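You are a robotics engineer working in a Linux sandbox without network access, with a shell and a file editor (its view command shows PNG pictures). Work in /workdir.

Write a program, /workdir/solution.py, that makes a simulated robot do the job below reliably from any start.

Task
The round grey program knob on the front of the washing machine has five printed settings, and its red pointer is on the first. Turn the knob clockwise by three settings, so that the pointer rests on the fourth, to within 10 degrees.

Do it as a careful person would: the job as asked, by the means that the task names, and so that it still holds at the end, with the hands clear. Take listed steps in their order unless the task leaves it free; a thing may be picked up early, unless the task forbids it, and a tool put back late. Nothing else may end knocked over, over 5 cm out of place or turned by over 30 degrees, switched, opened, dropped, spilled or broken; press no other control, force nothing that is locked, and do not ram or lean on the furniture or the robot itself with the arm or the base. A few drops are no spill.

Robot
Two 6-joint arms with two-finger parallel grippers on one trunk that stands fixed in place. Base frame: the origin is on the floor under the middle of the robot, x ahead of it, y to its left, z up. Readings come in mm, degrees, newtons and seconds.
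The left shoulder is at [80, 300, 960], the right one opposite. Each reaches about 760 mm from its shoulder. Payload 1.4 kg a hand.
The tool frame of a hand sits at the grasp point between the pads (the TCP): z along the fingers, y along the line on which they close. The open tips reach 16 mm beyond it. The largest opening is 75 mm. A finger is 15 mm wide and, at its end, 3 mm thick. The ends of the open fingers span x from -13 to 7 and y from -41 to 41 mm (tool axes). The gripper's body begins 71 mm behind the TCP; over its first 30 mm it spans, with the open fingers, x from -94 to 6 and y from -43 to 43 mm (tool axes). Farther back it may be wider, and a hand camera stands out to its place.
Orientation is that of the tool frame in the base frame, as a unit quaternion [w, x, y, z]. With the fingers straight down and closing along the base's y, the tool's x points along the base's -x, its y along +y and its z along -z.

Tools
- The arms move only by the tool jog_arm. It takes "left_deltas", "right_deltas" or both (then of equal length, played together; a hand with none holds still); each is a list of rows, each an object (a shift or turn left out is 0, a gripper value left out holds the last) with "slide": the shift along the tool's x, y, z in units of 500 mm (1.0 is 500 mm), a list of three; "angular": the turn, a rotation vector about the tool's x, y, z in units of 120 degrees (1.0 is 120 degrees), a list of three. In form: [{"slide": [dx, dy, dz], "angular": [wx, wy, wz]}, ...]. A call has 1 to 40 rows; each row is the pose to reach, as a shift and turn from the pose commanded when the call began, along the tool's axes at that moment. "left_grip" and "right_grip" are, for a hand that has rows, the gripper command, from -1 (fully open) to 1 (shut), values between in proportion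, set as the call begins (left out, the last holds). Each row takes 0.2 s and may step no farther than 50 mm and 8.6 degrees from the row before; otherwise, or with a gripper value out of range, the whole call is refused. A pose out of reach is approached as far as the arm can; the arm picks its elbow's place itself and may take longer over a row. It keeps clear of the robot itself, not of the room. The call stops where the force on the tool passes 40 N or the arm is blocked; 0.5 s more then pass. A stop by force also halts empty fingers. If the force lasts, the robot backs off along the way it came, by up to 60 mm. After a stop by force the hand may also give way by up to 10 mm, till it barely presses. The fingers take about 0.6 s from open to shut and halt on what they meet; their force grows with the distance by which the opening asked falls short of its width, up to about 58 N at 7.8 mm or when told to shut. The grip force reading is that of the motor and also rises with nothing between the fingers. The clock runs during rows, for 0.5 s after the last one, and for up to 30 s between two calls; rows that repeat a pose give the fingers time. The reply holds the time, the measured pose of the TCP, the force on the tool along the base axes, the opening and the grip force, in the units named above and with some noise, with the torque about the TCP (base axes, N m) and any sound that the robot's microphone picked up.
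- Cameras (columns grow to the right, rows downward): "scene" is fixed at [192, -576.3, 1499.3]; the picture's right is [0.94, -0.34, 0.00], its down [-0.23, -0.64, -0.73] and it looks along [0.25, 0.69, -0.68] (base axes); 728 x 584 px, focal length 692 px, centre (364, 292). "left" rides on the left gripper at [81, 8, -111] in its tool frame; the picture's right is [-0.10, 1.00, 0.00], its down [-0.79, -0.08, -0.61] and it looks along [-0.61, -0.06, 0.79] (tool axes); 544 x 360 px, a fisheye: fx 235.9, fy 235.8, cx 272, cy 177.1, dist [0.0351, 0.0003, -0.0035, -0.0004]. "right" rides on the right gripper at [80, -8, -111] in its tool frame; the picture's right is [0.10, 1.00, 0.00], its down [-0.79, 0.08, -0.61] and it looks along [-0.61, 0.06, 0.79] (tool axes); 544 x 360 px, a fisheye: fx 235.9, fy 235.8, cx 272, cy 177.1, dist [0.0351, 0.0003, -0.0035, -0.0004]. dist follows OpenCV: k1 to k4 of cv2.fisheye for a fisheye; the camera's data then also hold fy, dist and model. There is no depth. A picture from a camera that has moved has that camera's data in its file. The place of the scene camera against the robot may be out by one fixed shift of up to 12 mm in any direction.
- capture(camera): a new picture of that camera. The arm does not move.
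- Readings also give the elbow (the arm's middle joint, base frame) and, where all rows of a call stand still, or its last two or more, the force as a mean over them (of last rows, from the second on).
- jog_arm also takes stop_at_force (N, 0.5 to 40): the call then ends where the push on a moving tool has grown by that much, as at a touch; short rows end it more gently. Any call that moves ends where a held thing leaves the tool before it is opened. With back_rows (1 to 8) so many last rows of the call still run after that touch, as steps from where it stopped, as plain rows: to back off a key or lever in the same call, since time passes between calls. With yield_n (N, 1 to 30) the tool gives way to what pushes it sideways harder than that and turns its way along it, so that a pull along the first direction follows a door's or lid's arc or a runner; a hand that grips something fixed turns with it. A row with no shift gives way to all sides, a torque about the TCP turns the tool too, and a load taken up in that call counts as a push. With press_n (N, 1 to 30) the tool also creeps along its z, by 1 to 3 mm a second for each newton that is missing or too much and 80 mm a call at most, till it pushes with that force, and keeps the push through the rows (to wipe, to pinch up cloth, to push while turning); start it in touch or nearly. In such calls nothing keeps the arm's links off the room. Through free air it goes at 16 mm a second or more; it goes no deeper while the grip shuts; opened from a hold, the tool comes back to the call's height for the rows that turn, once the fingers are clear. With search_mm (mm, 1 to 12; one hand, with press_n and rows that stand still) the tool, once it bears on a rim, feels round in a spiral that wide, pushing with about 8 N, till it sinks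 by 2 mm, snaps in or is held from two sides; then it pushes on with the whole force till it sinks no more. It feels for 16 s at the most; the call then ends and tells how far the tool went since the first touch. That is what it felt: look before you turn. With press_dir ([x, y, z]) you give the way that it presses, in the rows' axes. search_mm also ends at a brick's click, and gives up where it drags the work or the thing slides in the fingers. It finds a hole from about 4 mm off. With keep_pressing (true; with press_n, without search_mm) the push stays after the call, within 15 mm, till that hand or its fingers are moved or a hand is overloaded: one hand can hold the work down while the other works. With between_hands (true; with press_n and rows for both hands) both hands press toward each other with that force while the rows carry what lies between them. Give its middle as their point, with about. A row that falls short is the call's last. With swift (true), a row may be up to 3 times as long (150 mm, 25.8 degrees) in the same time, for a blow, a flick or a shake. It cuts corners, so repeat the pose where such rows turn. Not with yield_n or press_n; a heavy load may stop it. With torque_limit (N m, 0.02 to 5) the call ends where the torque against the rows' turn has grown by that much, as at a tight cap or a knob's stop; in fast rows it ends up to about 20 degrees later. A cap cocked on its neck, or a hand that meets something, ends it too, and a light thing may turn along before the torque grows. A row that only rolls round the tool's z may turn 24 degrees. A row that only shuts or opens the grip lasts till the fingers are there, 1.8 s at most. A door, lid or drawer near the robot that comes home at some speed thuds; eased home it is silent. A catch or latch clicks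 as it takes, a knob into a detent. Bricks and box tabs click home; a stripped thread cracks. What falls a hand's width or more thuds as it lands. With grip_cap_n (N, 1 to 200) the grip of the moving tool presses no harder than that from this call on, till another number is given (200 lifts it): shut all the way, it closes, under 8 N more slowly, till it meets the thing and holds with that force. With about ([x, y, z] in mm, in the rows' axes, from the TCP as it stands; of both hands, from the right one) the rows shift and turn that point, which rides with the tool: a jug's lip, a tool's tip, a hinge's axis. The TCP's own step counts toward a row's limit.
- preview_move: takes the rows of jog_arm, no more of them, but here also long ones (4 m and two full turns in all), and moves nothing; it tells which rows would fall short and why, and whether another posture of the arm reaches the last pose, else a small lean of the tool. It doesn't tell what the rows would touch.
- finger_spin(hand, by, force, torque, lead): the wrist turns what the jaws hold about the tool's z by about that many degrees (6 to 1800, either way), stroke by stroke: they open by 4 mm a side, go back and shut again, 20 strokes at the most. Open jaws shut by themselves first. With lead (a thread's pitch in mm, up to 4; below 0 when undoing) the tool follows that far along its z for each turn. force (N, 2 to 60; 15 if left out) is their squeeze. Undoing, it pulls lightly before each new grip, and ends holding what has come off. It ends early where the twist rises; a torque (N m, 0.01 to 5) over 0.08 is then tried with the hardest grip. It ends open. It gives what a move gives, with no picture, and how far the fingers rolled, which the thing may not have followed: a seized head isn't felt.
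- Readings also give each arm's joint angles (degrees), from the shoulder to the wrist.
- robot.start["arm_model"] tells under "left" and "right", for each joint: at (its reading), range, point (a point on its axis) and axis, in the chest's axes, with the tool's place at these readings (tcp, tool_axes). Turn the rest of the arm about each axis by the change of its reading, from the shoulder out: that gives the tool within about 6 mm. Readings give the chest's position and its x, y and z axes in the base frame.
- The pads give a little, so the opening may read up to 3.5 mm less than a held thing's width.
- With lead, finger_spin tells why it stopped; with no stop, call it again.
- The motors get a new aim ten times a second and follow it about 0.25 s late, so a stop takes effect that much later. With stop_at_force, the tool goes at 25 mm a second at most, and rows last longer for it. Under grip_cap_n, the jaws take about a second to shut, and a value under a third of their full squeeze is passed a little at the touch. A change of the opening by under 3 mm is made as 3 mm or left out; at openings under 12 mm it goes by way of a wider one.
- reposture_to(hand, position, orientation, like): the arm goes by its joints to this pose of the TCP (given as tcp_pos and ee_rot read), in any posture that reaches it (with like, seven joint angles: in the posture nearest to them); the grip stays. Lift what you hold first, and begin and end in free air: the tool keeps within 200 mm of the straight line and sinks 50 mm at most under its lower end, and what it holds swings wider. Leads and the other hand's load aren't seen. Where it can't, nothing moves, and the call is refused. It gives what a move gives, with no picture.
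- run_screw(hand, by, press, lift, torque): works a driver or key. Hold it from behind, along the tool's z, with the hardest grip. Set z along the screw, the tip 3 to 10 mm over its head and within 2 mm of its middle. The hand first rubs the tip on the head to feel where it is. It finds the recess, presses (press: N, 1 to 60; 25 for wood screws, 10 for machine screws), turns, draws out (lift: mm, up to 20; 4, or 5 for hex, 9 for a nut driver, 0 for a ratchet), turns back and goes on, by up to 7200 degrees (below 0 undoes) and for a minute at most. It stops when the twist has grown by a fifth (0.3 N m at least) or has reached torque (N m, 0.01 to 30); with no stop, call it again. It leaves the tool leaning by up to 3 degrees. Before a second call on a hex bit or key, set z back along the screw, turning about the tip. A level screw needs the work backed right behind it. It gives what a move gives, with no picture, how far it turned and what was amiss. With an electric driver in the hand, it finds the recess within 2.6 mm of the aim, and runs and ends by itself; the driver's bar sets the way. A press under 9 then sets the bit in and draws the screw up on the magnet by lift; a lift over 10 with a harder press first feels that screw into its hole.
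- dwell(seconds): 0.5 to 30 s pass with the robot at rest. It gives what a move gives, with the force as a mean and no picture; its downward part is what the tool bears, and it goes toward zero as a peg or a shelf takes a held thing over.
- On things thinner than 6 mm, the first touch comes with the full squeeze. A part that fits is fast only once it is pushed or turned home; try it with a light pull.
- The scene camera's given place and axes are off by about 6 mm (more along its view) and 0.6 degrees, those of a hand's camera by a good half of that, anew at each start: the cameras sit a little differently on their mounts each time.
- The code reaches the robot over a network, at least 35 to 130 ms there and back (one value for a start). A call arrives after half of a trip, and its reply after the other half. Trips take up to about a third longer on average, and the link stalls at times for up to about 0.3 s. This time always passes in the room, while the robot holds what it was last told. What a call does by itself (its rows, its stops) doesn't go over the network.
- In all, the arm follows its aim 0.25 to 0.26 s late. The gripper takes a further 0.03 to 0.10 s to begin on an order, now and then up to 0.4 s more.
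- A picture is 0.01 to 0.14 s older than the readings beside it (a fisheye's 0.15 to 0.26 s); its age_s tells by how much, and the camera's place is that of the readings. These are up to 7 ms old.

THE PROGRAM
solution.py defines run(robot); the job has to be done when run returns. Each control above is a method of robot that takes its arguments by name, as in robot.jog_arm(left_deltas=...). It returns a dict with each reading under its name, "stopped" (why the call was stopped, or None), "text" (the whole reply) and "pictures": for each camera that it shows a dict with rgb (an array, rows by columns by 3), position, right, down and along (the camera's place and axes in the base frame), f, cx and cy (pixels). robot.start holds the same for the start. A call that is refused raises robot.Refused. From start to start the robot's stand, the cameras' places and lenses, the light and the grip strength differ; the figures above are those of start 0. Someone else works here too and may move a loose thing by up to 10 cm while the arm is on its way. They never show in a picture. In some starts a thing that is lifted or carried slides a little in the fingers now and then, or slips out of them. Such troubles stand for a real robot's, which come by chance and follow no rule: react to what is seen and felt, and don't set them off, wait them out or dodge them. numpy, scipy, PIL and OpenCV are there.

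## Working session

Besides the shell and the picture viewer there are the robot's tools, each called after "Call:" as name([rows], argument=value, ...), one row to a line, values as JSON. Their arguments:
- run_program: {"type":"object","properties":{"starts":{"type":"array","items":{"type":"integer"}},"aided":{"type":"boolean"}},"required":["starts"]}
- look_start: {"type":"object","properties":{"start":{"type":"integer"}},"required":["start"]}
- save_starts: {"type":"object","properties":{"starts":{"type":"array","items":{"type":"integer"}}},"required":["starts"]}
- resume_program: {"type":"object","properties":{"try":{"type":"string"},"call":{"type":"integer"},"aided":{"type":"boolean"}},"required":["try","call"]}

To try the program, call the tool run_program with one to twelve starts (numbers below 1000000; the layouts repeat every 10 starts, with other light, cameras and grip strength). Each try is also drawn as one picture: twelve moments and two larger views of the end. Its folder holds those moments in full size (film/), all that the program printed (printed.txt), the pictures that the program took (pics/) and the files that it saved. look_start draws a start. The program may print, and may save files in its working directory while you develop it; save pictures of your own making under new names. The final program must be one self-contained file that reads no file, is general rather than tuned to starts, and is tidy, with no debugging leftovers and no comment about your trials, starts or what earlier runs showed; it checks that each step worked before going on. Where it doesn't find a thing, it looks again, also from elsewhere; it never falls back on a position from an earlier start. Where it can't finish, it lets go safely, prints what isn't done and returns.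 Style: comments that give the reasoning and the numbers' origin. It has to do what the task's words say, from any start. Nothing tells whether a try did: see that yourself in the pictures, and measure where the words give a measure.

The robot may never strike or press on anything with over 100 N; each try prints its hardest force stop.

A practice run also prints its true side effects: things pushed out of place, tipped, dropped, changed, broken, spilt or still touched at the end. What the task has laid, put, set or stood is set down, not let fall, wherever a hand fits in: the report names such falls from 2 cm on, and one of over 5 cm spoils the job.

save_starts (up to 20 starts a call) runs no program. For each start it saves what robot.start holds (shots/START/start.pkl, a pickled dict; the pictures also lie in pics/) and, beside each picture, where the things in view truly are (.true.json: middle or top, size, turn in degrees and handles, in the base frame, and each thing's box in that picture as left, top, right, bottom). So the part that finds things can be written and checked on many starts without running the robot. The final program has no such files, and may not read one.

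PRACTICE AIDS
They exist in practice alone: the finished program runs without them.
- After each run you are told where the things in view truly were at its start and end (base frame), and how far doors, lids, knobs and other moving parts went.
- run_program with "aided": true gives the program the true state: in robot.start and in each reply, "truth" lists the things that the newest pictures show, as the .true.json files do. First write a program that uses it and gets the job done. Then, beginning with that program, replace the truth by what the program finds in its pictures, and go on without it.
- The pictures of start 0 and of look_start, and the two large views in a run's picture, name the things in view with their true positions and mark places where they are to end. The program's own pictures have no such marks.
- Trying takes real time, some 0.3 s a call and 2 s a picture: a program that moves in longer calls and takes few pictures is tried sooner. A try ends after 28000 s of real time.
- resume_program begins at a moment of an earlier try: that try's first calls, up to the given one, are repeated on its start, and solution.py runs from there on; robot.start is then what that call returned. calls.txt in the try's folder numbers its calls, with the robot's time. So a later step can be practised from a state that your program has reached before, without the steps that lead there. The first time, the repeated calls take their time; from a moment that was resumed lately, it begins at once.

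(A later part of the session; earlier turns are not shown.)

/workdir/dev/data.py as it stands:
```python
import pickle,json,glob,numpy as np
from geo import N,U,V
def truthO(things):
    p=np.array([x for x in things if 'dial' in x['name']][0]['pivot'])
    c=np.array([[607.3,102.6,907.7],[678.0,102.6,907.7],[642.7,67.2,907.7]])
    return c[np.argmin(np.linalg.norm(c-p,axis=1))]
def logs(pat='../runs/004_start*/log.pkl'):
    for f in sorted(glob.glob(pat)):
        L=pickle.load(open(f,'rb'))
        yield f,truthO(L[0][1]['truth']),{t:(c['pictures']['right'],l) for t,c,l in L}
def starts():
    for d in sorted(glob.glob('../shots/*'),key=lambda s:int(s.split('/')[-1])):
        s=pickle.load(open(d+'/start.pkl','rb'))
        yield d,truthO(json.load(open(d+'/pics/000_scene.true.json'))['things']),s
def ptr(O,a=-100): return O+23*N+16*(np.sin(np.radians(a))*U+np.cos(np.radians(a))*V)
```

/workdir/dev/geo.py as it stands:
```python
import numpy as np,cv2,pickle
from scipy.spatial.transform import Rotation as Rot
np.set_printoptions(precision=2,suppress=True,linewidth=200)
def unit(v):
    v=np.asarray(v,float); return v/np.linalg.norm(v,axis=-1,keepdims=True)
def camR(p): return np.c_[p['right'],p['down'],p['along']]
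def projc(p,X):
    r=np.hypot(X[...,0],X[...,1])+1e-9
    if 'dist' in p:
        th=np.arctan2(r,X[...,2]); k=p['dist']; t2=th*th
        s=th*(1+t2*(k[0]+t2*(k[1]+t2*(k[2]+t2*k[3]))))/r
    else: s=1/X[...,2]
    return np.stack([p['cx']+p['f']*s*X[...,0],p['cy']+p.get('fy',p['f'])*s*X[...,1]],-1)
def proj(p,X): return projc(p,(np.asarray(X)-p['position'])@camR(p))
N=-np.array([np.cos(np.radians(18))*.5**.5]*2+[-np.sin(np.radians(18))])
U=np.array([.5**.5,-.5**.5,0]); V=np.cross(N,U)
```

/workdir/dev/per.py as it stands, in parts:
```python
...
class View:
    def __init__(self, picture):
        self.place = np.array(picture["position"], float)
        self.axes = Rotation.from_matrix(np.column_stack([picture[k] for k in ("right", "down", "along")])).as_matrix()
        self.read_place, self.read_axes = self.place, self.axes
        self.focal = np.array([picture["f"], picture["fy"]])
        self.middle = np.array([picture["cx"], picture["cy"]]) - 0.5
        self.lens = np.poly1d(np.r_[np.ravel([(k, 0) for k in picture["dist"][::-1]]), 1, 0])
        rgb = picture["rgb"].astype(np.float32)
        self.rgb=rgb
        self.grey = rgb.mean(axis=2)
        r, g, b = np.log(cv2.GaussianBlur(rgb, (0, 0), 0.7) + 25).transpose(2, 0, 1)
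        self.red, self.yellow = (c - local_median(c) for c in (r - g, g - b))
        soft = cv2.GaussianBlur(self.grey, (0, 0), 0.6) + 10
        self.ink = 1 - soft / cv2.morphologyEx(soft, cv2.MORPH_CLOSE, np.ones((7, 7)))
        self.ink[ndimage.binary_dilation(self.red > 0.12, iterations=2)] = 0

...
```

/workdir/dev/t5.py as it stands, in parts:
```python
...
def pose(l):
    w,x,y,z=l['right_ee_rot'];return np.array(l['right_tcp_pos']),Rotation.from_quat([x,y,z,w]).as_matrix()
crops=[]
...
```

View /workdir/dev/b.png

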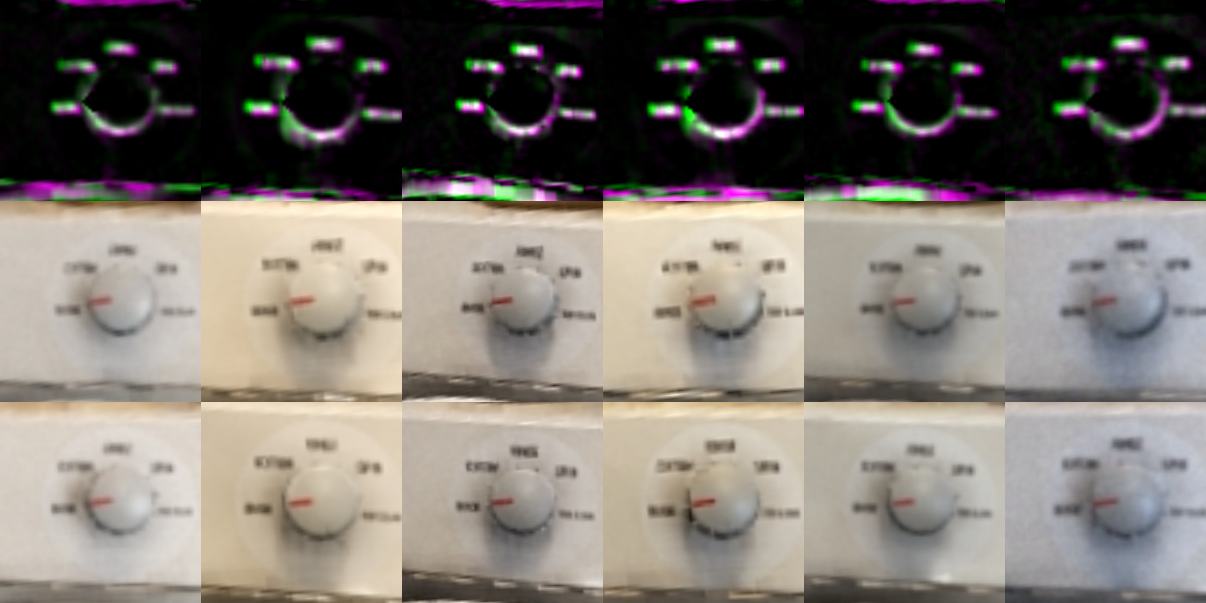

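```bash
cd /workdir; cat > solution.py <<'EOF'
"""Turn a washing machine's program knob from its first setting to its fourth.

The right hand's camera looks for a red pointer with five printed words round
it. The joint readings may be several degrees off, so the dial and the camera's
poses are fitted together from all pictures, and the hand steers by that fit.
The knob is turned in short strokes, and after each one the pointer is read
against the printed words. Units are mm and degrees.
"""
import itertools
from collections import namedtuple

import cv2
import numpy as np
from scipy import ndimage, optimize
from scipy.spatial.transform import Rotation

# The task: five settings, three steps clockwise, to within 10 degrees.
SETTINGS, STEPS, TOLERANCE = 5, 3, 10.0
# The pointer can be read to about a degree; this leaves most of the tolerance spare.
GOOD_ENOUGH = 2.5

# From the robot's description.
SHOULDER = np.array([80.0, -300.0, 960.0])
ARM_REACH = 760.0
OPENING = 75.0
TIP_AHEAD = 16.0
SLIDE_UNIT, TURN_UNIT = 500.0, 120.0
# The corners of the open fingers that stand out farthest in the hand's picture
# (tool axes): the middle of the 3 mm thick ends, on their rounded camera side.
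FINGERTIPS = np.array([[4.5, -39.2, TIP_AHEAD], [4.5, 39.2, TIP_AHEAD]])

# Where the search looks: (yaw, pitch, camera height over the shoulder). It begins
# towards the middle of the robot's front; the fisheye covers 60 degrees to each side.
STATIONS = [(35, -8, 40), (45, -24, 110), (25, 8, -10), (-10, -8, 40), (60, -8, 70)]
# Camera distance for measuring the dial: the tips, 150 mm from the camera, stay 80 mm off.
SURVEY_DISTANCE = 230.0
# Rolled by half of this to either side, the gripper's body and camera keep within
# 80 mm of the knob's axis sideways, clear of whatever sticks out beside the knob.
LONGEST_STROKE = 56.0
# Gap between fingertips and panel: more than 2 % of scale error at the tips' 150 mm.
PANEL_GAP = 6.0
# A firm hold, yet at a knob's radius the pads slip before they can force it.
GRIP_N, TORQUE_LIMIT = 22.0, 1.0
# Above the 15 N that joint friction alone can show in the force reading.
TOUCH_N = 18.0
# Three strokes do the job; the rest are for trimming and for second attempts.
MOST_STROKES = 9

Mark = namedtuple("Mark", "pixel slope ray ends")
Ring = namedtuple("Ring", "score origin axes first pitch radius bar")


class Trouble(Exception):
    """A step did not work out."""


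# ---------------------------------------------------------------- geometry

def unit(v):
    return np.asarray(v, float) / np.linalg.norm(v, axis=-1, keepdims=True)


def turn(rotvec):
    return Rotation.from_rotvec(rotvec, degrees=True).as_matrix()


def turn_between(axes, other):
    """The rotation vector, in `axes`, that takes them to `other`."""
    return Rotation.from_matrix(axes.T @ other).as_rotvec(degrees=True)


def angle_between(a, b):
    return np.degrees(np.arccos(np.clip(unit(a) @ unit(b), -1, 1)))


def level_axes(ahead):
    """Axes with z ahead, y to the left and x down: a turn about z looks clockwise."""
    z = unit(ahead)
    y = unit(np.cross([0, 0, 1], z))
    return np.column_stack([np.cross(y, z), y, z])


def heading(angle):
    a = np.radians(angle)
    return np.stack([np.cos(a), np.sin(a), np.zeros_like(a)], axis=-1)


def bearing(v):
    return np.degrees(np.arctan2(v[1], v[0]))


def crossing(places, rays):
    """The point nearest to all of the given lines."""
    across = [np.eye(3) - np.outer(r, r) for r in rays]
    return np.linalg.lstsq(sum(across), sum(a @ p for a, p in zip(across, places)), rcond=None)[0]


def square(half, step):
    """A grid of points in the x-y plane, round the origin."""
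    t = np.arange(-half, half + step / 2, step)
    return np.stack(np.broadcast_arrays(t[:, None], t[None, :], 0.0), axis=-1)


# ---------------------------------------------------------------- pictures

def above_surroundings(channel):
    """A log colour ratio less its local median, which cancels light and colour cast."""
    levels = np.clip(channel * 100 + 128.5, 0, 255).astype(np.uint8)
    return channel - (cv2.medianBlur(levels, 15).astype(np.float32) - 128) / 100


class View:
    """A fisheye picture. `place` and `axes` start as read and are corrected by the fit."""

    def __init__(self, picture, tool_place, tool_axes):
        self.place = self.read_place = np.array(picture["position"], float)
        axes = np.column_stack([picture[key] for key in ("right", "down", "along")])
        self.axes = self.read_axes = Rotation.from_matrix(axes).as_matrix()
        self.tool_place, self.tool_axes = tool_place, tool_axes
        self.focal = np.array([picture["f"], picture["fy"]])
        self.middle = np.array([picture["cx"], picture["cy"]]) - 0.5
        k1, k2, k3, k4 = picture["dist"]
        self.lens = np.poly1d([k4, 0, k3, 0, k2, 0, k1, 0, 1, 0])

        # The small offsets keep the grain of dark pixels out of the ratios.
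        rgb = picture["rgb"].astype(np.float32)
        self.grey = rgb.mean(axis=2) / max(np.percentile(rgb, 90), 1)
        r, g, b = np.log(cv2.GaussianBlur(rgb, (0, 0), 0.7) + 25).transpose(2, 0, 1)
        self.red, self.yellow = above_surroundings(r - g), above_surroundings(g - b)
        # Ink: by what share a pixel is darker than its ground, for strokes under 7 px.
        soft = cv2.GaussianBlur(self.grey, (0, 0), 0.6) + 0.05
        self.ink = 1 - soft / cv2.morphologyEx(soft, cv2.MORPH_CLOSE, np.ones((7, 7)))
        self.ink[ndimage.binary_dilation(self.red > 0.12, iterations=2)] = 0
        self.unhidden = np.ones_like(self.ink)
        # What the dial's fit uses: the pointer, the words' pixels, and the count of
        # strokes made before this picture.
        self.mark, self.words, self.phase = None, {}, 0

    def project(self, p):
        """Pixels of points given in the camera's own axes."""
        off = np.hypot(p[..., 0], p[..., 1]) + 1e-9
        scale = self.lens(np.arctan2(off, p[..., 2])) / off
        return self.middle + self.focal * p[..., :2] * scale[..., None]

    def pixels(self, points):
        return self.project((points - self.place) @ self.axes)

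    def rays(self, pixels):
        """Directions, in the camera's own axes, of pixels."""
        p = (pixels - self.middle) / self.focal
        off = np.linalg.norm(p, axis=-1, keepdims=True) + 1e-9
        table = np.linspace(0, 1.5, 300)
        angle = np.interp(off, self.lens(table), table)
        return np.concatenate([p / off * np.sin(angle), np.cos(angle)], axis=-1)

    def sample(self, image, points):
        at = self.pixels(points).astype(np.float32)
        return cv2.remap(image, at[..., 0], at[..., 1], cv2.INTER_LINEAR)

    def bar(self, mark, point, axes):
        """A mark from end to end, in `axes`, if it lies in their x-y plane through `point`."""
        rays = mark.ends @ self.axes.T @ axes
        ends = rays * ((point - self.place) @ axes[:, 2] / rays[:, 2:])
        return ends[1] - ends[0]

    def aim(self, mark, point):
        """Swing the camera's axes until `mark` is seen at `point`."""
        swing = np.cross(self.axes @ mark.ray, unit(point - self.place))
        self.axes = Rotation.from_rotvec(swing).as_matrix() @ self.axes

    def red_marks(self):
        """Small, long, pure red marks on an even ground: what could be the pointer."""
        # Grain stays under 0.07; a pointer one pixel wide still reaches 0.2.
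        blobs, _ = ndimage.label(self.red > 0.07, np.ones((3, 3)))
        marks = []
        for index, box in enumerate(ndimage.find_objects(blobs), 1):
            box = tuple(slice(max(s.start - 5, 0), s.stop + 5) for s in box)
            blob, red = blobs[box] == index, self.red[box]
            peak = red[blob].max()
            core = blob & (red > 0.4 * peak)
            if peak < 0.12 or core.sum() < 5:
                continue
            away = ndimage.distance_transform_edt(~core)
            low, ground, high = np.percentile(self.grey[box][(away > 2) & (away <= 4.5)], [25, 50, 75])
            orange = abs(self.yellow[box][core].mean()) > 0.25 * peak
            if orange or ground < 0.1 or high - low > 0.7 * ground:
                continue
            rays = self.rays(np.argwhere(core)[:, ::-1] + [box[1].start, box[0].start])
            ray = unit(np.average(rays, axis=0, weights=red[core]))
            spread, ways = np.linalg.eigh(np.cov(rays.T, aweights=red[core]))
            if spread[2] > 2 * spread[1]:
                # A bar of length L has the variance L * L / 12.
                ends = ray + np.outer([-0.5, 0.5], ways[:, 2] * np.sqrt(12 * spread[2]))
                slope = unit(self.project(ends[1]) - self.project(ends[0]))
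                marks.append(Mark(self.project(ray), slope, ray, ends))
        return marks


def find_ring(view, mark, point):
    """The best ring of evenly spaced words round a red mark that points at the first."""
    axes = level_axes(point - view.place)
    bar = view.bar(mark, point, axes)
    # A 2 mm map across the line of sight, blurred so that a word becomes one blob.
    step, half = 2, 96
    ink = cv2.GaussianBlur(view.sample(view.ink, point + square(half, step) @ axes.T), (0, 0), 1.3)
    # The ranges take in household dials; the middle is free by 30 mm, for the
    # pointer's own radius and its parallax.
    shapes = np.array(list(itertools.product(
        bearing(bar) + np.array([-7, 0, 7, 173, 180, 187]), range(26, 73, 2), range(26, 62, 2))))
    first, pitch, radius = shapes.T[..., None]
    spots = radius[..., None] * heading(first + pitch * np.arange(-0.5, SETTINGS, 0.5))
    corners = np.round((spots[..., :2] + half - 30) / step).astype(int)
    windows = np.lib.stride_tricks.sliding_window_view(ink, (60 // step + 1,) * 2)
    seen = windows[corners[..., 0], corners[..., 1]]
    # Each word must beat the gaps beside it, which the knob's dark rim doesn't.
    contrast = np.maximum(seen[:, 1::2] - np.maximum(seen[:, :-1:2], seen[:, 2::2]), 0)
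    score = np.exp(np.log(contrast + 0.003).mean(axis=1))
    best, i, j = np.unravel_index(score.argmax(), score.shape)
    origin = point + axes @ [i * step - 30, j * step - 30, 0]
    return Ring(score.max(), origin, axes, *shapes[best], np.linalg.norm(bar))


# ---------------------------------------------------------------- the dial

class Dial:
    """The knob and its words, fitted together with the poses of the views.

    `origin` is where the knob's axis meets the panel, and z of `axes` runs into
    the panel. The words lie `radius` from the axis, `pitch` degrees apart from
    `first` on. The pointer is a bar with its middle `offset` from the axis and
    `height` above the panel; `pointer` holds its angle after each stroke.
    """

    GRAIN = 0.5   # mm a sample in the words' patches, finer than any view's pixels
    LEEWAY = 7    # how far from its expected place a word is looked for

    def __init__(self, views, ring):
        """Begin with a ring that was found in the first of the views."""
        self.views, self.axes, self.bar = list(views), ring.axes, ring.bar
        self.first, self.pitch, self.radius = ring.first, ring.pitch, ring.radius
        # Only starting values for the fit: a knob's usual proportions.
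        self.offset, self.height = ring.bar, 0.5 * ring.radius
        self.origin = ring.origin + self.height * ring.axes[:, 2]
        self.words = self.even_words()
        self.pointer = [ring.first]
        self.bias = np.zeros(3)
        self.window, self.prints = 0, []
        for teachers in (views[:1], views, views):
            self.refit(teachers)

    def even_words(self):
        return self.radius * heading(self.first + self.pitch * np.arange(SETTINGS))

    def world(self, points):
        return self.origin + np.asarray(points) @ self.axes.T

    def face(self, out=0.0):
        """The point of the axis `out` mm in front of the knob's face."""
        return self.world([0, 0, -self.height - out])

    def pointer_at(self, angle, farther=0.0):
        return self.world((self.offset + farther) * heading(angle) - [0, 0, self.height])

    def knob_radius(self):
        """The pointer ends about 3 mm short of the rounded rim."""
        return self.offset + self.bar / 2 + 3

    def left_to_turn(self):
        return self.first + STEPS * self.pitch - self.pointer[-1]

    def patch(self, view, k, margin=0):
        """The ink round word k as if seen squarely, and where nothing hides the panel."""
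        around = square(self.window + margin, self.GRAIN)
        spots = self.words[k] + around
        eye = (view.place - self.origin) @ self.axes
        # The line of sight drifts by `lean` while it rises to the knob's height.
        lean = (eye - spots)[..., :2] * self.height / -eye[2]
        part = np.clip(-(spots[..., :2] * lean).sum(-1) / ((lean ** 2).sum(-1) + 1e-9), 0, 1)
        nearest = np.linalg.norm(spots[..., :2] + part[..., None] * lean, axis=-1)
        blur = 1 + 1.5 * np.linalg.norm(eye) / view.focal[0]
        clear = (nearest > self.knob_radius() + blur) & (np.linalg.norm(around, axis=-1) < self.window)
        clear &= view.sample(view.unhidden, self.world(spots)) > 0.99
        return view.sample(view.ink, self.world(spots)), clear

    def learn(self, views):
        """Take each word's look from these views; their median drops glare in one of them."""
        self.window = round(0.9 * self.radius * np.sin(np.radians(self.pitch / 2)))
        self.prints = []
        around = square(self.window, self.GRAIN)
        for k in range(SETTINGS):
            for recentre in (True, True, False):
                inks, clear = map(np.array, zip(*(self.patch(view, k) for view in views)))
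                ink = np.ma.median(np.ma.array(inks, mask=~clear), axis=0).filled(0).astype(np.float32)
                soft = cv2.GaussianBlur(ink, (0, 0), 1.5 / self.GRAIN)
                inner = np.linalg.norm(around, axis=-1) < self.window / 2
                if soft[inner].max() < 0.03:
                    raise Trouble("a printed setting can't be made out")
                if recentre:
                    # Only blobs that reach the middle count, not scraps of the knob's rim.
                    blobs, _ = ndimage.label(soft > 0.45 * soft[inner].max())
                    self.words[k] += around[np.isin(blobs, blobs[inner & (blobs > 0)])].mean(axis=0)
            self.prints.append((ink, clear.any(axis=0)))

    def match(self, view):
        """Find in a view the pixel of each word of which at least half shows."""
        view.words = {}
        for k, (ink, known) in enumerate(self.prints):
            clear = self.patch(view, k)[1] & known
            if ink[clear].sum() < 0.5 * ink.sum():
                continue
            fit = cv2.matchTemplate(self.patch(view, k, self.LEEWAY)[0], ink, cv2.TM_CCOEFF_NORMED,
                                    mask=clear.astype(np.float32))
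            fit = np.nan_to_num(fit, posinf=0, neginf=0)
            i, j = np.unravel_index(fit.argmax(), fit.shape)
            if fit[i, j] < 0.6 or not (0 < i < len(fit) - 1 and 0 < j < len(fit) - 1):
                continue
            # The tops of the parabolas through the best sample and its neighbours.
            top = [n + (a - c) / (2 * (a - 2 * b + c) - 1e-9)
                   for n, (a, b, c) in ((i, fit[i - 1:i + 2, j]), (j, fit[i, j - 1:j + 2]))]
            shift = np.append(np.array(top) * self.GRAIN - self.LEEWAY, 0)
            view.words[k] = view.pixels(self.world(self.words[k] + shift))

    def adjust(self):
        """Fit dial and camera poses to all that was seen. Gives each view's misfit in pixels."""
        views, old_axes = self.views, self.axes
        seen = np.array([[v.words.get(k, (np.nan, np.nan)) for k in range(SETTINGS)] + [v.mark.pixel]
                         for v in views])
        found = ~np.isnan(seen)
        slopes = np.array([v.mark.slope for v in views])
        phases = [v.phase for v in views]
        read_places = np.array([v.read_place for v in views])
        read_axes = np.array([v.read_axes for v in views])
        cuts = np.cumsum([3, 2, 3, 5, 2 * SETTINGS, len(self.pointer)])

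        def misfits(x):
            self.origin, tilt, self.bias, shape, words, pointer, errors = np.split(x, cuts)
            self.axes = level_axes(old_axes @ turn([*tilt, 0])[:, 2])
            self.first, self.pitch, self.radius, self.offset, self.height = shape
            self.words = np.column_stack([words.reshape(-1, 2), np.zeros(SETTINGS)])
            self.pointer = list(pointer)
            swings, shifts = np.hsplit(errors.reshape(-1, 6), 2)
            places, axes = read_places + shifts, read_axes @ turn(swings)
            for view, view_place, view_axes in zip(views, places, axes):
                view.place, view.axes = view_place, view_axes
            points = np.concatenate([np.broadcast_to(self.world(self.words), (len(views), SETTINGS, 3)),
                                     self.pointer_at(pointer[phases])[:, None],
                                     self.pointer_at(pointer[phases], 1)[:, None]], axis=1)
            at = views[0].project((points - places[:, None]) @ axes)
            slope = unit(at[:, -1] - at[:, -2])
            # Each misfit is divided by the size that it may well have.
            return np.concatenate([
                np.where(found, at[:, :-1] - seen, 0).ravel() / 0.2,   # a blob's middle, px
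                np.degrees(slope[:, 0] * slopes[:, 1] - slope[:, 1] * slopes[:, 0]) / 1.5,
                (self.words - self.even_words()).ravel() / 0.6,        # lopsided lettering
                self.bias / 4,                                         # readings: 2 to 6 degrees off,
                (swings - self.bias).ravel() / 0.8,                    # little of it new in each view,
                shifts.ravel() / 2])                                   # and some millimetres

        start = np.concatenate(
            [self.origin, [0, 0], self.bias, [self.first, self.pitch, self.radius, self.offset, self.height],
             self.words[:, :2].ravel(), self.pointer]
            + [np.append(turn_between(v.read_axes, v.axes), v.place - v.read_place) for v in views])
        fit = optimize.least_squares(misfits, start, loss="soft_l1", f_scale=1.5, max_nfev=40, ftol=1e-4)
        return 0.2 * np.abs(misfits(fit.x)[:seen.size]).reshape(len(views), -1).max(axis=1)

    def refit(self, teachers):
        """Learn the words from these views and fit anew; refuse what is no such dial."""
        self.learn(teachers)
        for view in self.views:
            self.match(view)
        self.adjust()
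        self.bar = np.median([np.linalg.norm(v.bar(v.mark, self.face(), self.axes)) for v in teachers])
        if not (15 < self.radius < 75 and 15 < self.pitch < 80 and 0 < self.height < 60):
            raise Trouble("the marks round the red one don't make a dial")

    def check(self):
        """Make sure that this is the task's dial, and that its knob fits between the fingers."""
        words = sum(len(view.words) for view in self.views) / len(self.views)
        uneven = np.linalg.norm(self.words - self.even_words(), axis=1).max()
        if (words < 3.9 or uneven > 3 or self.height < 8 or abs(self.pointer[0] - self.first) > 15
                or not 10 < self.knob_radius() < min(self.radius, OPENING / 2 - 3)):
            raise Trouble("what was seen is no knob with its pointer on the first of five settings")

    def add(self, view):
        """Take a new view into the fit. False if it doesn't show the dial well enough."""
        # The readings are off by much the same as in the view before.
        last = self.views[-1]
        view.place = view.read_place + last.place - last.read_place
        view.axes = view.read_axes @ last.read_axes.T @ last.axes
        view.phase = len(self.pointer) - 1
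        expected = (self.face() - view.place) @ view.axes
        marks = [m for m in view.red_marks() if angle_between(m.ray, expected) < 14]
        if not marks:
            return False
        view.mark = min(marks, key=lambda m: angle_between(m.ray, expected))
        # A bar looks the same after half a turn, and no stroke is even a quarter.
        angle = bearing(view.bar(view.mark, self.face(), self.axes))
        angle = self.pointer[-1] + (angle - self.pointer[-1] + 90) % 180 - 90
        view.aim(view.mark, self.pointer_at(angle))
        self.match(view)
        if len(view.words) < 3:
            return False
        if view.phase != last.phase:
            self.pointer[-1] = angle
        self.views.append(view)
        self.adjust()
        self.match(view)
        if self.adjust()[-1] < 1.5 and len(view.words) >= 3:
            return True
        self.views.pop()
        self.adjust()
        return False


def dial_in(views):
    """The dial that shows in all of these views, or None."""
    candidates = []
    for marks in itertools.product(*(view.red_marks() for view in views)):
        rays = [view.read_axes @ mark.ray for view, mark in zip(views, marks)]
        point = crossing([view.read_place for view in views], rays)
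        miss = max(angle_between(ray, point - view.read_place) for view, ray in zip(views, rays))
        # So short a baseline gives the distance to about a fifth.
        if miss < 2.5 and 350 < np.linalg.norm(point - SHOULDER) < 1.2 * ARM_REACH:
            rings = [find_ring(view, mark, point) for view, mark in zip(views, marks)]
            candidates += [(ring, k, marks, point) for k, ring in enumerate(rings)]
    for ring, k, marks, point in sorted(candidates, key=lambda c: -c[0].score):
        # Black words on white score about 0.2 even when blurred.
        if ring.score < 0.07:
            break
        for view, mark in zip(views, marks):
            view.place, view.axes, view.mark = view.read_place, view.read_axes, mark
            view.aim(mark, point)
        try:
            dial = Dial(views[k:] + views[:k], ring)
            dial.check()
            return dial
        except Trouble:
            for view in views:
                view.place, view.axes = view.read_place, view.read_axes
    return None


# ---------------------------------------------------------------- the hand

class Hand:
    """The right hand. Its pose is the reading, corrected by the latest fitted view."""

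    def __init__(self, robot):
        self.robot, self.reply = robot, robot.start
        self.shift, self.twist = np.zeros(3), np.eye(3)
        first = View(robot.start["pictures"]["right"], *self.reading())
        self.views = [first]
        self.eye = (first.place - first.tool_place) @ first.tool_axes
        self.unhidden = first.unhidden
        self.at_knob = False

    def reading(self):
        w, x, y, z = self.reply["right_ee_rot"]
        return np.array(self.reply["right_tcp_pos"]), Rotation.from_quat([x, y, z, w]).as_matrix()

    def pose(self):
        place, axes = self.reading()
        return place + self.shift, axes @ self.twist

    def trust(self, view):
        self.twist = view.tool_axes.T @ view.axes @ view.read_axes.T @ view.tool_axes
        self.shift = view.place - view.tool_axes @ self.twist @ self.eye - view.tool_place

    def jog(self, slide=(0, 0, 0), angular=(0, 0, 0), step=25.0, **options):
        """Shift and turn in the tool's axes, in rows well under the 50 mm and 8.6 degrees allowed."""
        slide, angular = np.array(slide, float), np.array(angular, float)
        count = int(np.clip(np.ceil(max(np.linalg.norm(slide) / step, np.linalg.norm(angular) / 5)), 1, 39))
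        # The last row is repeated: the arm trails by 0.25 s, and a picture is as old again.
        rows = [{"slide": (slide * part / SLIDE_UNIT).tolist(), "angular": (angular * part / TURN_UNIT).tolist()}
                for part in np.minimum(np.arange(1, count + 2) / count, 1)]
        self.reply = self.robot.jog_arm(right_deltas=rows, **options)
        return self.reply["stopped"]

    def go(self, place, axes, within=20.0, **options):
        """Go to a pose; joint friction leaves the hand short, so the rest is asked for again."""
        for _ in range(4):
            now_place, now_axes = self.pose()
            stopped = self.jog((place - now_place) @ self.reading()[1], turn_between(now_axes, axes), **options)
            if stopped:
                raise Trouble(f"the hand was stopped on its way ({stopped})")
            if np.linalg.norm(place - self.pose()[0]) < within:
                break

    def face_camera(self, camera_place, target):
        """Put the camera there, with the target well clear of the fingers in its picture."""
        # The tips show 33 degrees off the tool's z, the picture's edge about 5 degrees beyond z.
        axes = level_axes(target - camera_place) @ turn([0, 14, 0])
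        self.go(camera_place - axes @ self.eye, axes)

    def look(self):
        view = View(self.robot.capture(camera="right")["pictures"]["right"], *self.reading())
        view.place = view.read_place = view.tool_place + view.tool_axes @ self.eye
        view.unhidden = self.unhidden
        self.views.append(view)
        return view

    def calibrate(self):
        """Find where the camera sits on its mount, from where it sees the open fingertips."""
        # The room changes behind the fingers, so only they are dark in all views.
        brightest = np.max([view.grey for view in self.views], axis=0)
        view = self.views[0]
        rays = []
        for tip in FINGERTIPS:
            spots = view.tool_place + (tip + square(18, 0.2)) @ view.tool_axes.T
            patch = view.sample(brightest, spots)
            blobs, _ = ndimage.label(patch < np.percentile(patch, [3, 70]).mean())
            if not blobs[0].any():
                raise Trouble("the fingertips can't be made out")
            # The finger enters at the first row; its tip is its last millimetre (5 rows).
            finger = blobs == np.bincount(blobs[0][blobs[0] > 0]).argmax()
            finger[:max(np.nonzero(finger)[0].max() - 4, 0)] = False
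            rays.append(unit(spots[finger].mean(axis=0) - view.place) @ view.tool_axes)
        eye = crossing(FINGERTIPS, rays)
        if np.linalg.norm(eye - (view.place - view.tool_place) @ view.tool_axes) > 25:
            raise Trouble("the fingertips aren't seen where they should be")
        self.eye = eye
        self.unhidden = (~ndimage.binary_dilation(brightest < 0.35, iterations=4)).astype(np.float32)
        for view in self.views[1:]:
            view.read_place = view.tool_place + view.tool_axes @ eye

    def grip(self, command):
        """Shut (1) or open (-1) the fingers, and give their opening once they are at rest."""
        for _ in range(4):
            before = self.reply["right_opening"]
            self.jog(right_grip=command, grip_cap_n=GRIP_N)
            if abs(self.reply["right_opening"] - before) < 1:
                break
        return self.reply["right_opening"]

    def let_go(self):
        """Open, and draw straight back until the tips are well off the knob."""
        if self.at_knob:
            if self.grip(-1) < OPENING - 5:
                raise Trouble("the fingers don't open")
            self.jog((0, 0, -55), step=12)
            self.at_knob = False


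# ---------------------------------------------------------------- the job

def sight(hand, dial):
    """Add a view to the fit. If glare or a finger spoils it, look from a little way off."""
    place, axes = hand.pose()
    for aside in (None, (0, -20, -25), (0, 20, -40), (-25, 0, -60)):
        if aside:
            hand.go(place + axes @ aside, axes)
        if dial.add(hand.look()):
            hand.trust(dial.views[-1])
            return
    raise Trouble("the knob's pointer and settings can't be seen")


def look_at(hand, dial, distance, slant=(0, 0, 0)):
    """View the dial from `distance`, along its axis turned by `slant`."""
    hand.face_camera(dial.face() - distance * dial.axes @ turn(slant)[:, 2], dial.face())
    sight(hand, dial)


def search(hand, yaw, pitch, height):
    """Look one way from three places side by side, no farther out than the hand is at rest."""
    ahead, left, up = heading(yaw), heading(yaw + 90), np.array([0, 0, 1])
    views = []
    for aside, rise in ((-150, 0), (-90, 30), (-30, 0)):
        place = SHOULDER + 170 * ahead + aside * left + (height + rise) * up
        hand.face_camera(place, place + ahead + np.tan(np.radians(pitch)) * up)
        views.append(hand.look())
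    return dial_in(views)


def survey(hand, dial):
    """Measure the dial from near by: in two steps, as its distance is only roughly known."""
    hand.trust(dial.views[-1])
    look_at(hand, dial, SURVEY_DISTANCE + 100)
    dial.refit(dial.views[-1:])
    # 16 degrees to each side give the parallax, and the knob still hides little of the words.
    for slant in (-16, 16, 0):
        look_at(hand, dial, SURVEY_DISTANCE, (slant, 0, 0))
    hand.calibrate()
    for _ in range(2):
        dial.refit(dial.views[-3:])
    dial.check()
    hand.trust(dial.views[-1])


def find_dial(hand):
    reason = "no red pointer with five settings round it was seen within reach"
    for station in STATIONS:
        try:
            dial = search(hand, *station)
            if dial:
                survey(hand, dial)
                return dial
        except Trouble as trouble:
            reason = trouble
    raise Trouble(reason)


def next_stroke(dial):
    """What is left to turn, shared out evenly among as few strokes as will do."""
    left = dial.left_to_turn()
    return left / max(np.ceil(abs(left) / LONGEST_STROKE), 1)


def take_knob(hand, dial, roll):
    """Bring the fingers round the knob, along its axis, and shut them on it."""
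    def axes():
        return dial.axes @ turn([0, 0, roll])

    # Always forwards, so that friction holds the joints back the same way throughout.
    for out in (65, 32):
        hand.go(dial.face(out), axes(), within=6)
        sight(hand, dial)
    # The TCP goes no deeper than 4 mm past the face, so the knob lies between the pads.
    place = dial.face(max(TIP_AHEAD + PANEL_GAP - dial.height, -4))
    hand.at_knob = True
    hand.go(place, axes(), within=2, step=8, stop_at_force=TOUCH_N)
    # The pads are 15 mm wide, and must cover the knob's middle.
    if np.linalg.norm(place - hand.pose()[0]) > 6:
        raise Trouble("the hand doesn't get to the knob")
    # The ribs add to the knob's width, and the pads give by up to 3.5 mm.
    if abs(hand.grip(1) - 2 * dial.knob_radius()) > 12:
        raise Trouble("the fingers didn't shut on the knob")


def set_knob(hand, dial):
    """Turn stroke by stroke until a view along the axis shows the pointer on its setting."""
    # By how much the knob falls short of the wrist: joint friction and the pads' give.
    slack, idle = 0.0, 0
    for _ in range(MOST_STROKES):
        before = dial.left_to_turn()
        try:
            take_knob(hand, dial, -next_stroke(dial) / 2)
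            angle = next_stroke(dial)
            roll = angle + np.sign(angle) * slack
            before = dial.left_to_turn()
            dial.pointer.append(dial.pointer[-1] + angle)
            hand.jog(angular=(0, 0, roll), torque_limit=TORQUE_LIMIT)
            hand.let_go()
            sight(hand, dial)
            # More than a few degrees is a slip, which needn't happen again.
            slack = np.clip(np.sign(angle) * (roll - dial.pointer[-1] + dial.pointer[-2]), 0, 4)
            if abs(dial.left_to_turn()) < GOOD_ENOUGH:
                look_at(hand, dial, SURVEY_DISTANCE)
        except Trouble as trouble:
            print(f"Looking again, since {trouble}.")
            hand.let_go()
            look_at(hand, dial, SURVEY_DISTANCE)
        print(f"The pointer has {dial.left_to_turn():.1f} degrees to go.")
        idle = idle + 1 if abs(dial.left_to_turn()) > abs(before) - 1 else 0
        if abs(dial.left_to_turn()) < GOOD_ENOUGH or idle == 3:
            break
    if abs(dial.left_to_turn()) > TOLERANCE:
        raise Trouble(f"the pointer stays {dial.left_to_turn():.0f} degrees short of the fourth setting")


def run(robot):
    hand = Hand(robot)
    try:
        dial = find_dial(hand)
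        print(f"Found the knob at {np.round(dial.face())}, its settings {dial.pitch:.1f} degrees apart.")
        set_knob(hand, dial)
        hand.jog((0, 0, -70))
        print("Done: the pointer rests on the fourth setting, and the hand is clear.")
    except (Trouble, robot.Refused) as trouble:
        print(f"Not done: the knob isn't confirmed on its fourth setting, since {trouble}.")
        try:
            hand.let_go()
        except (Trouble, robot.Refused) as further:
            print(f"The hand is still at the knob, since {further}.")
EOF
cd dev; cat > t8.py <<'EOF'
import sys; sys.path.insert(0,'..')
from solution import *
from data import *
import time
np.set_printoptions(precision=1,suppress=True,linewidth=200)
def mk(p,l):
    w,x,y,z=l['right_ee_rot'];return View(p,np.array(l['right_tcp_pos']),Rotation.from_quat([x,y,z,w]).as_matrix())
def rep(t,d): print('  ',t,'R %.1f pitch %.1f first %.1f ptr %.1f off %.1f h %.1f kr %.1f'%(d.radius,d.pitch,d.first,d.pointer[-1]-d.first,d.offset,d.height,d.knob_radius()),'n',np.degrees([d.axes[:,2]@U,d.axes[:,2]@V]),'o',d.origin-O,''.join(str(len(v.words)) for v in d.views))
class R: pass
if __name__=='__main__':
  for f,O,L in logs():
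    t0=time.time()
    r=R(); r.start=dict(L['start'][1],pictures={'right':L['start'][0]}); h=Hand(r)
    vs=[mk(*L[t]) for t in ('s0','s1')]; h.views+=vs
    d=dial_in(vs); print(f,'%.1f'%(time.time()-t0))
    if not d: continue
    rep('s',d)
    for t in ('a0_0','b-18_0','b18_0','b0_0'):
        v=mk(*L[t]); h.views.append(v); assert d.add(v)
        if t=='a0_0': d.refit(d.views[-1:])
    e=h.eye; h.calibrate()
    for _ in range(2): d.refit(d.views[-3:])
    d.check(); rep('b',d)
    for t in ('p-25','p0','p25'):
        v=mk(*L[t]); v.place=v.read_place=v.tool_place+v.tool_axes@h.eye; v.unhidden=h.unhidden; assert d.add(v)
    rep('p',d); print('   eye',h.eye-e,d.adjust())
EOF
python3 t8.py
```

```text
../runs/004_start1/log.pkl 0.7
   s R 38.7 pitch 48.9 first 81.1 ptr -3.8 off 13.8 h 19.1 kr 23.7 n [ 2.8 -4.4] o [ -9.8 -14.7 -13.6] 55Traceback (most recent call last):
  File "/workdir/dev/t8.py", line 19, in <module>
    v=mk(*L[t]); h.views.append(v); assert d.add(v)
                                           ~~~~~^^^
AssertionError
```

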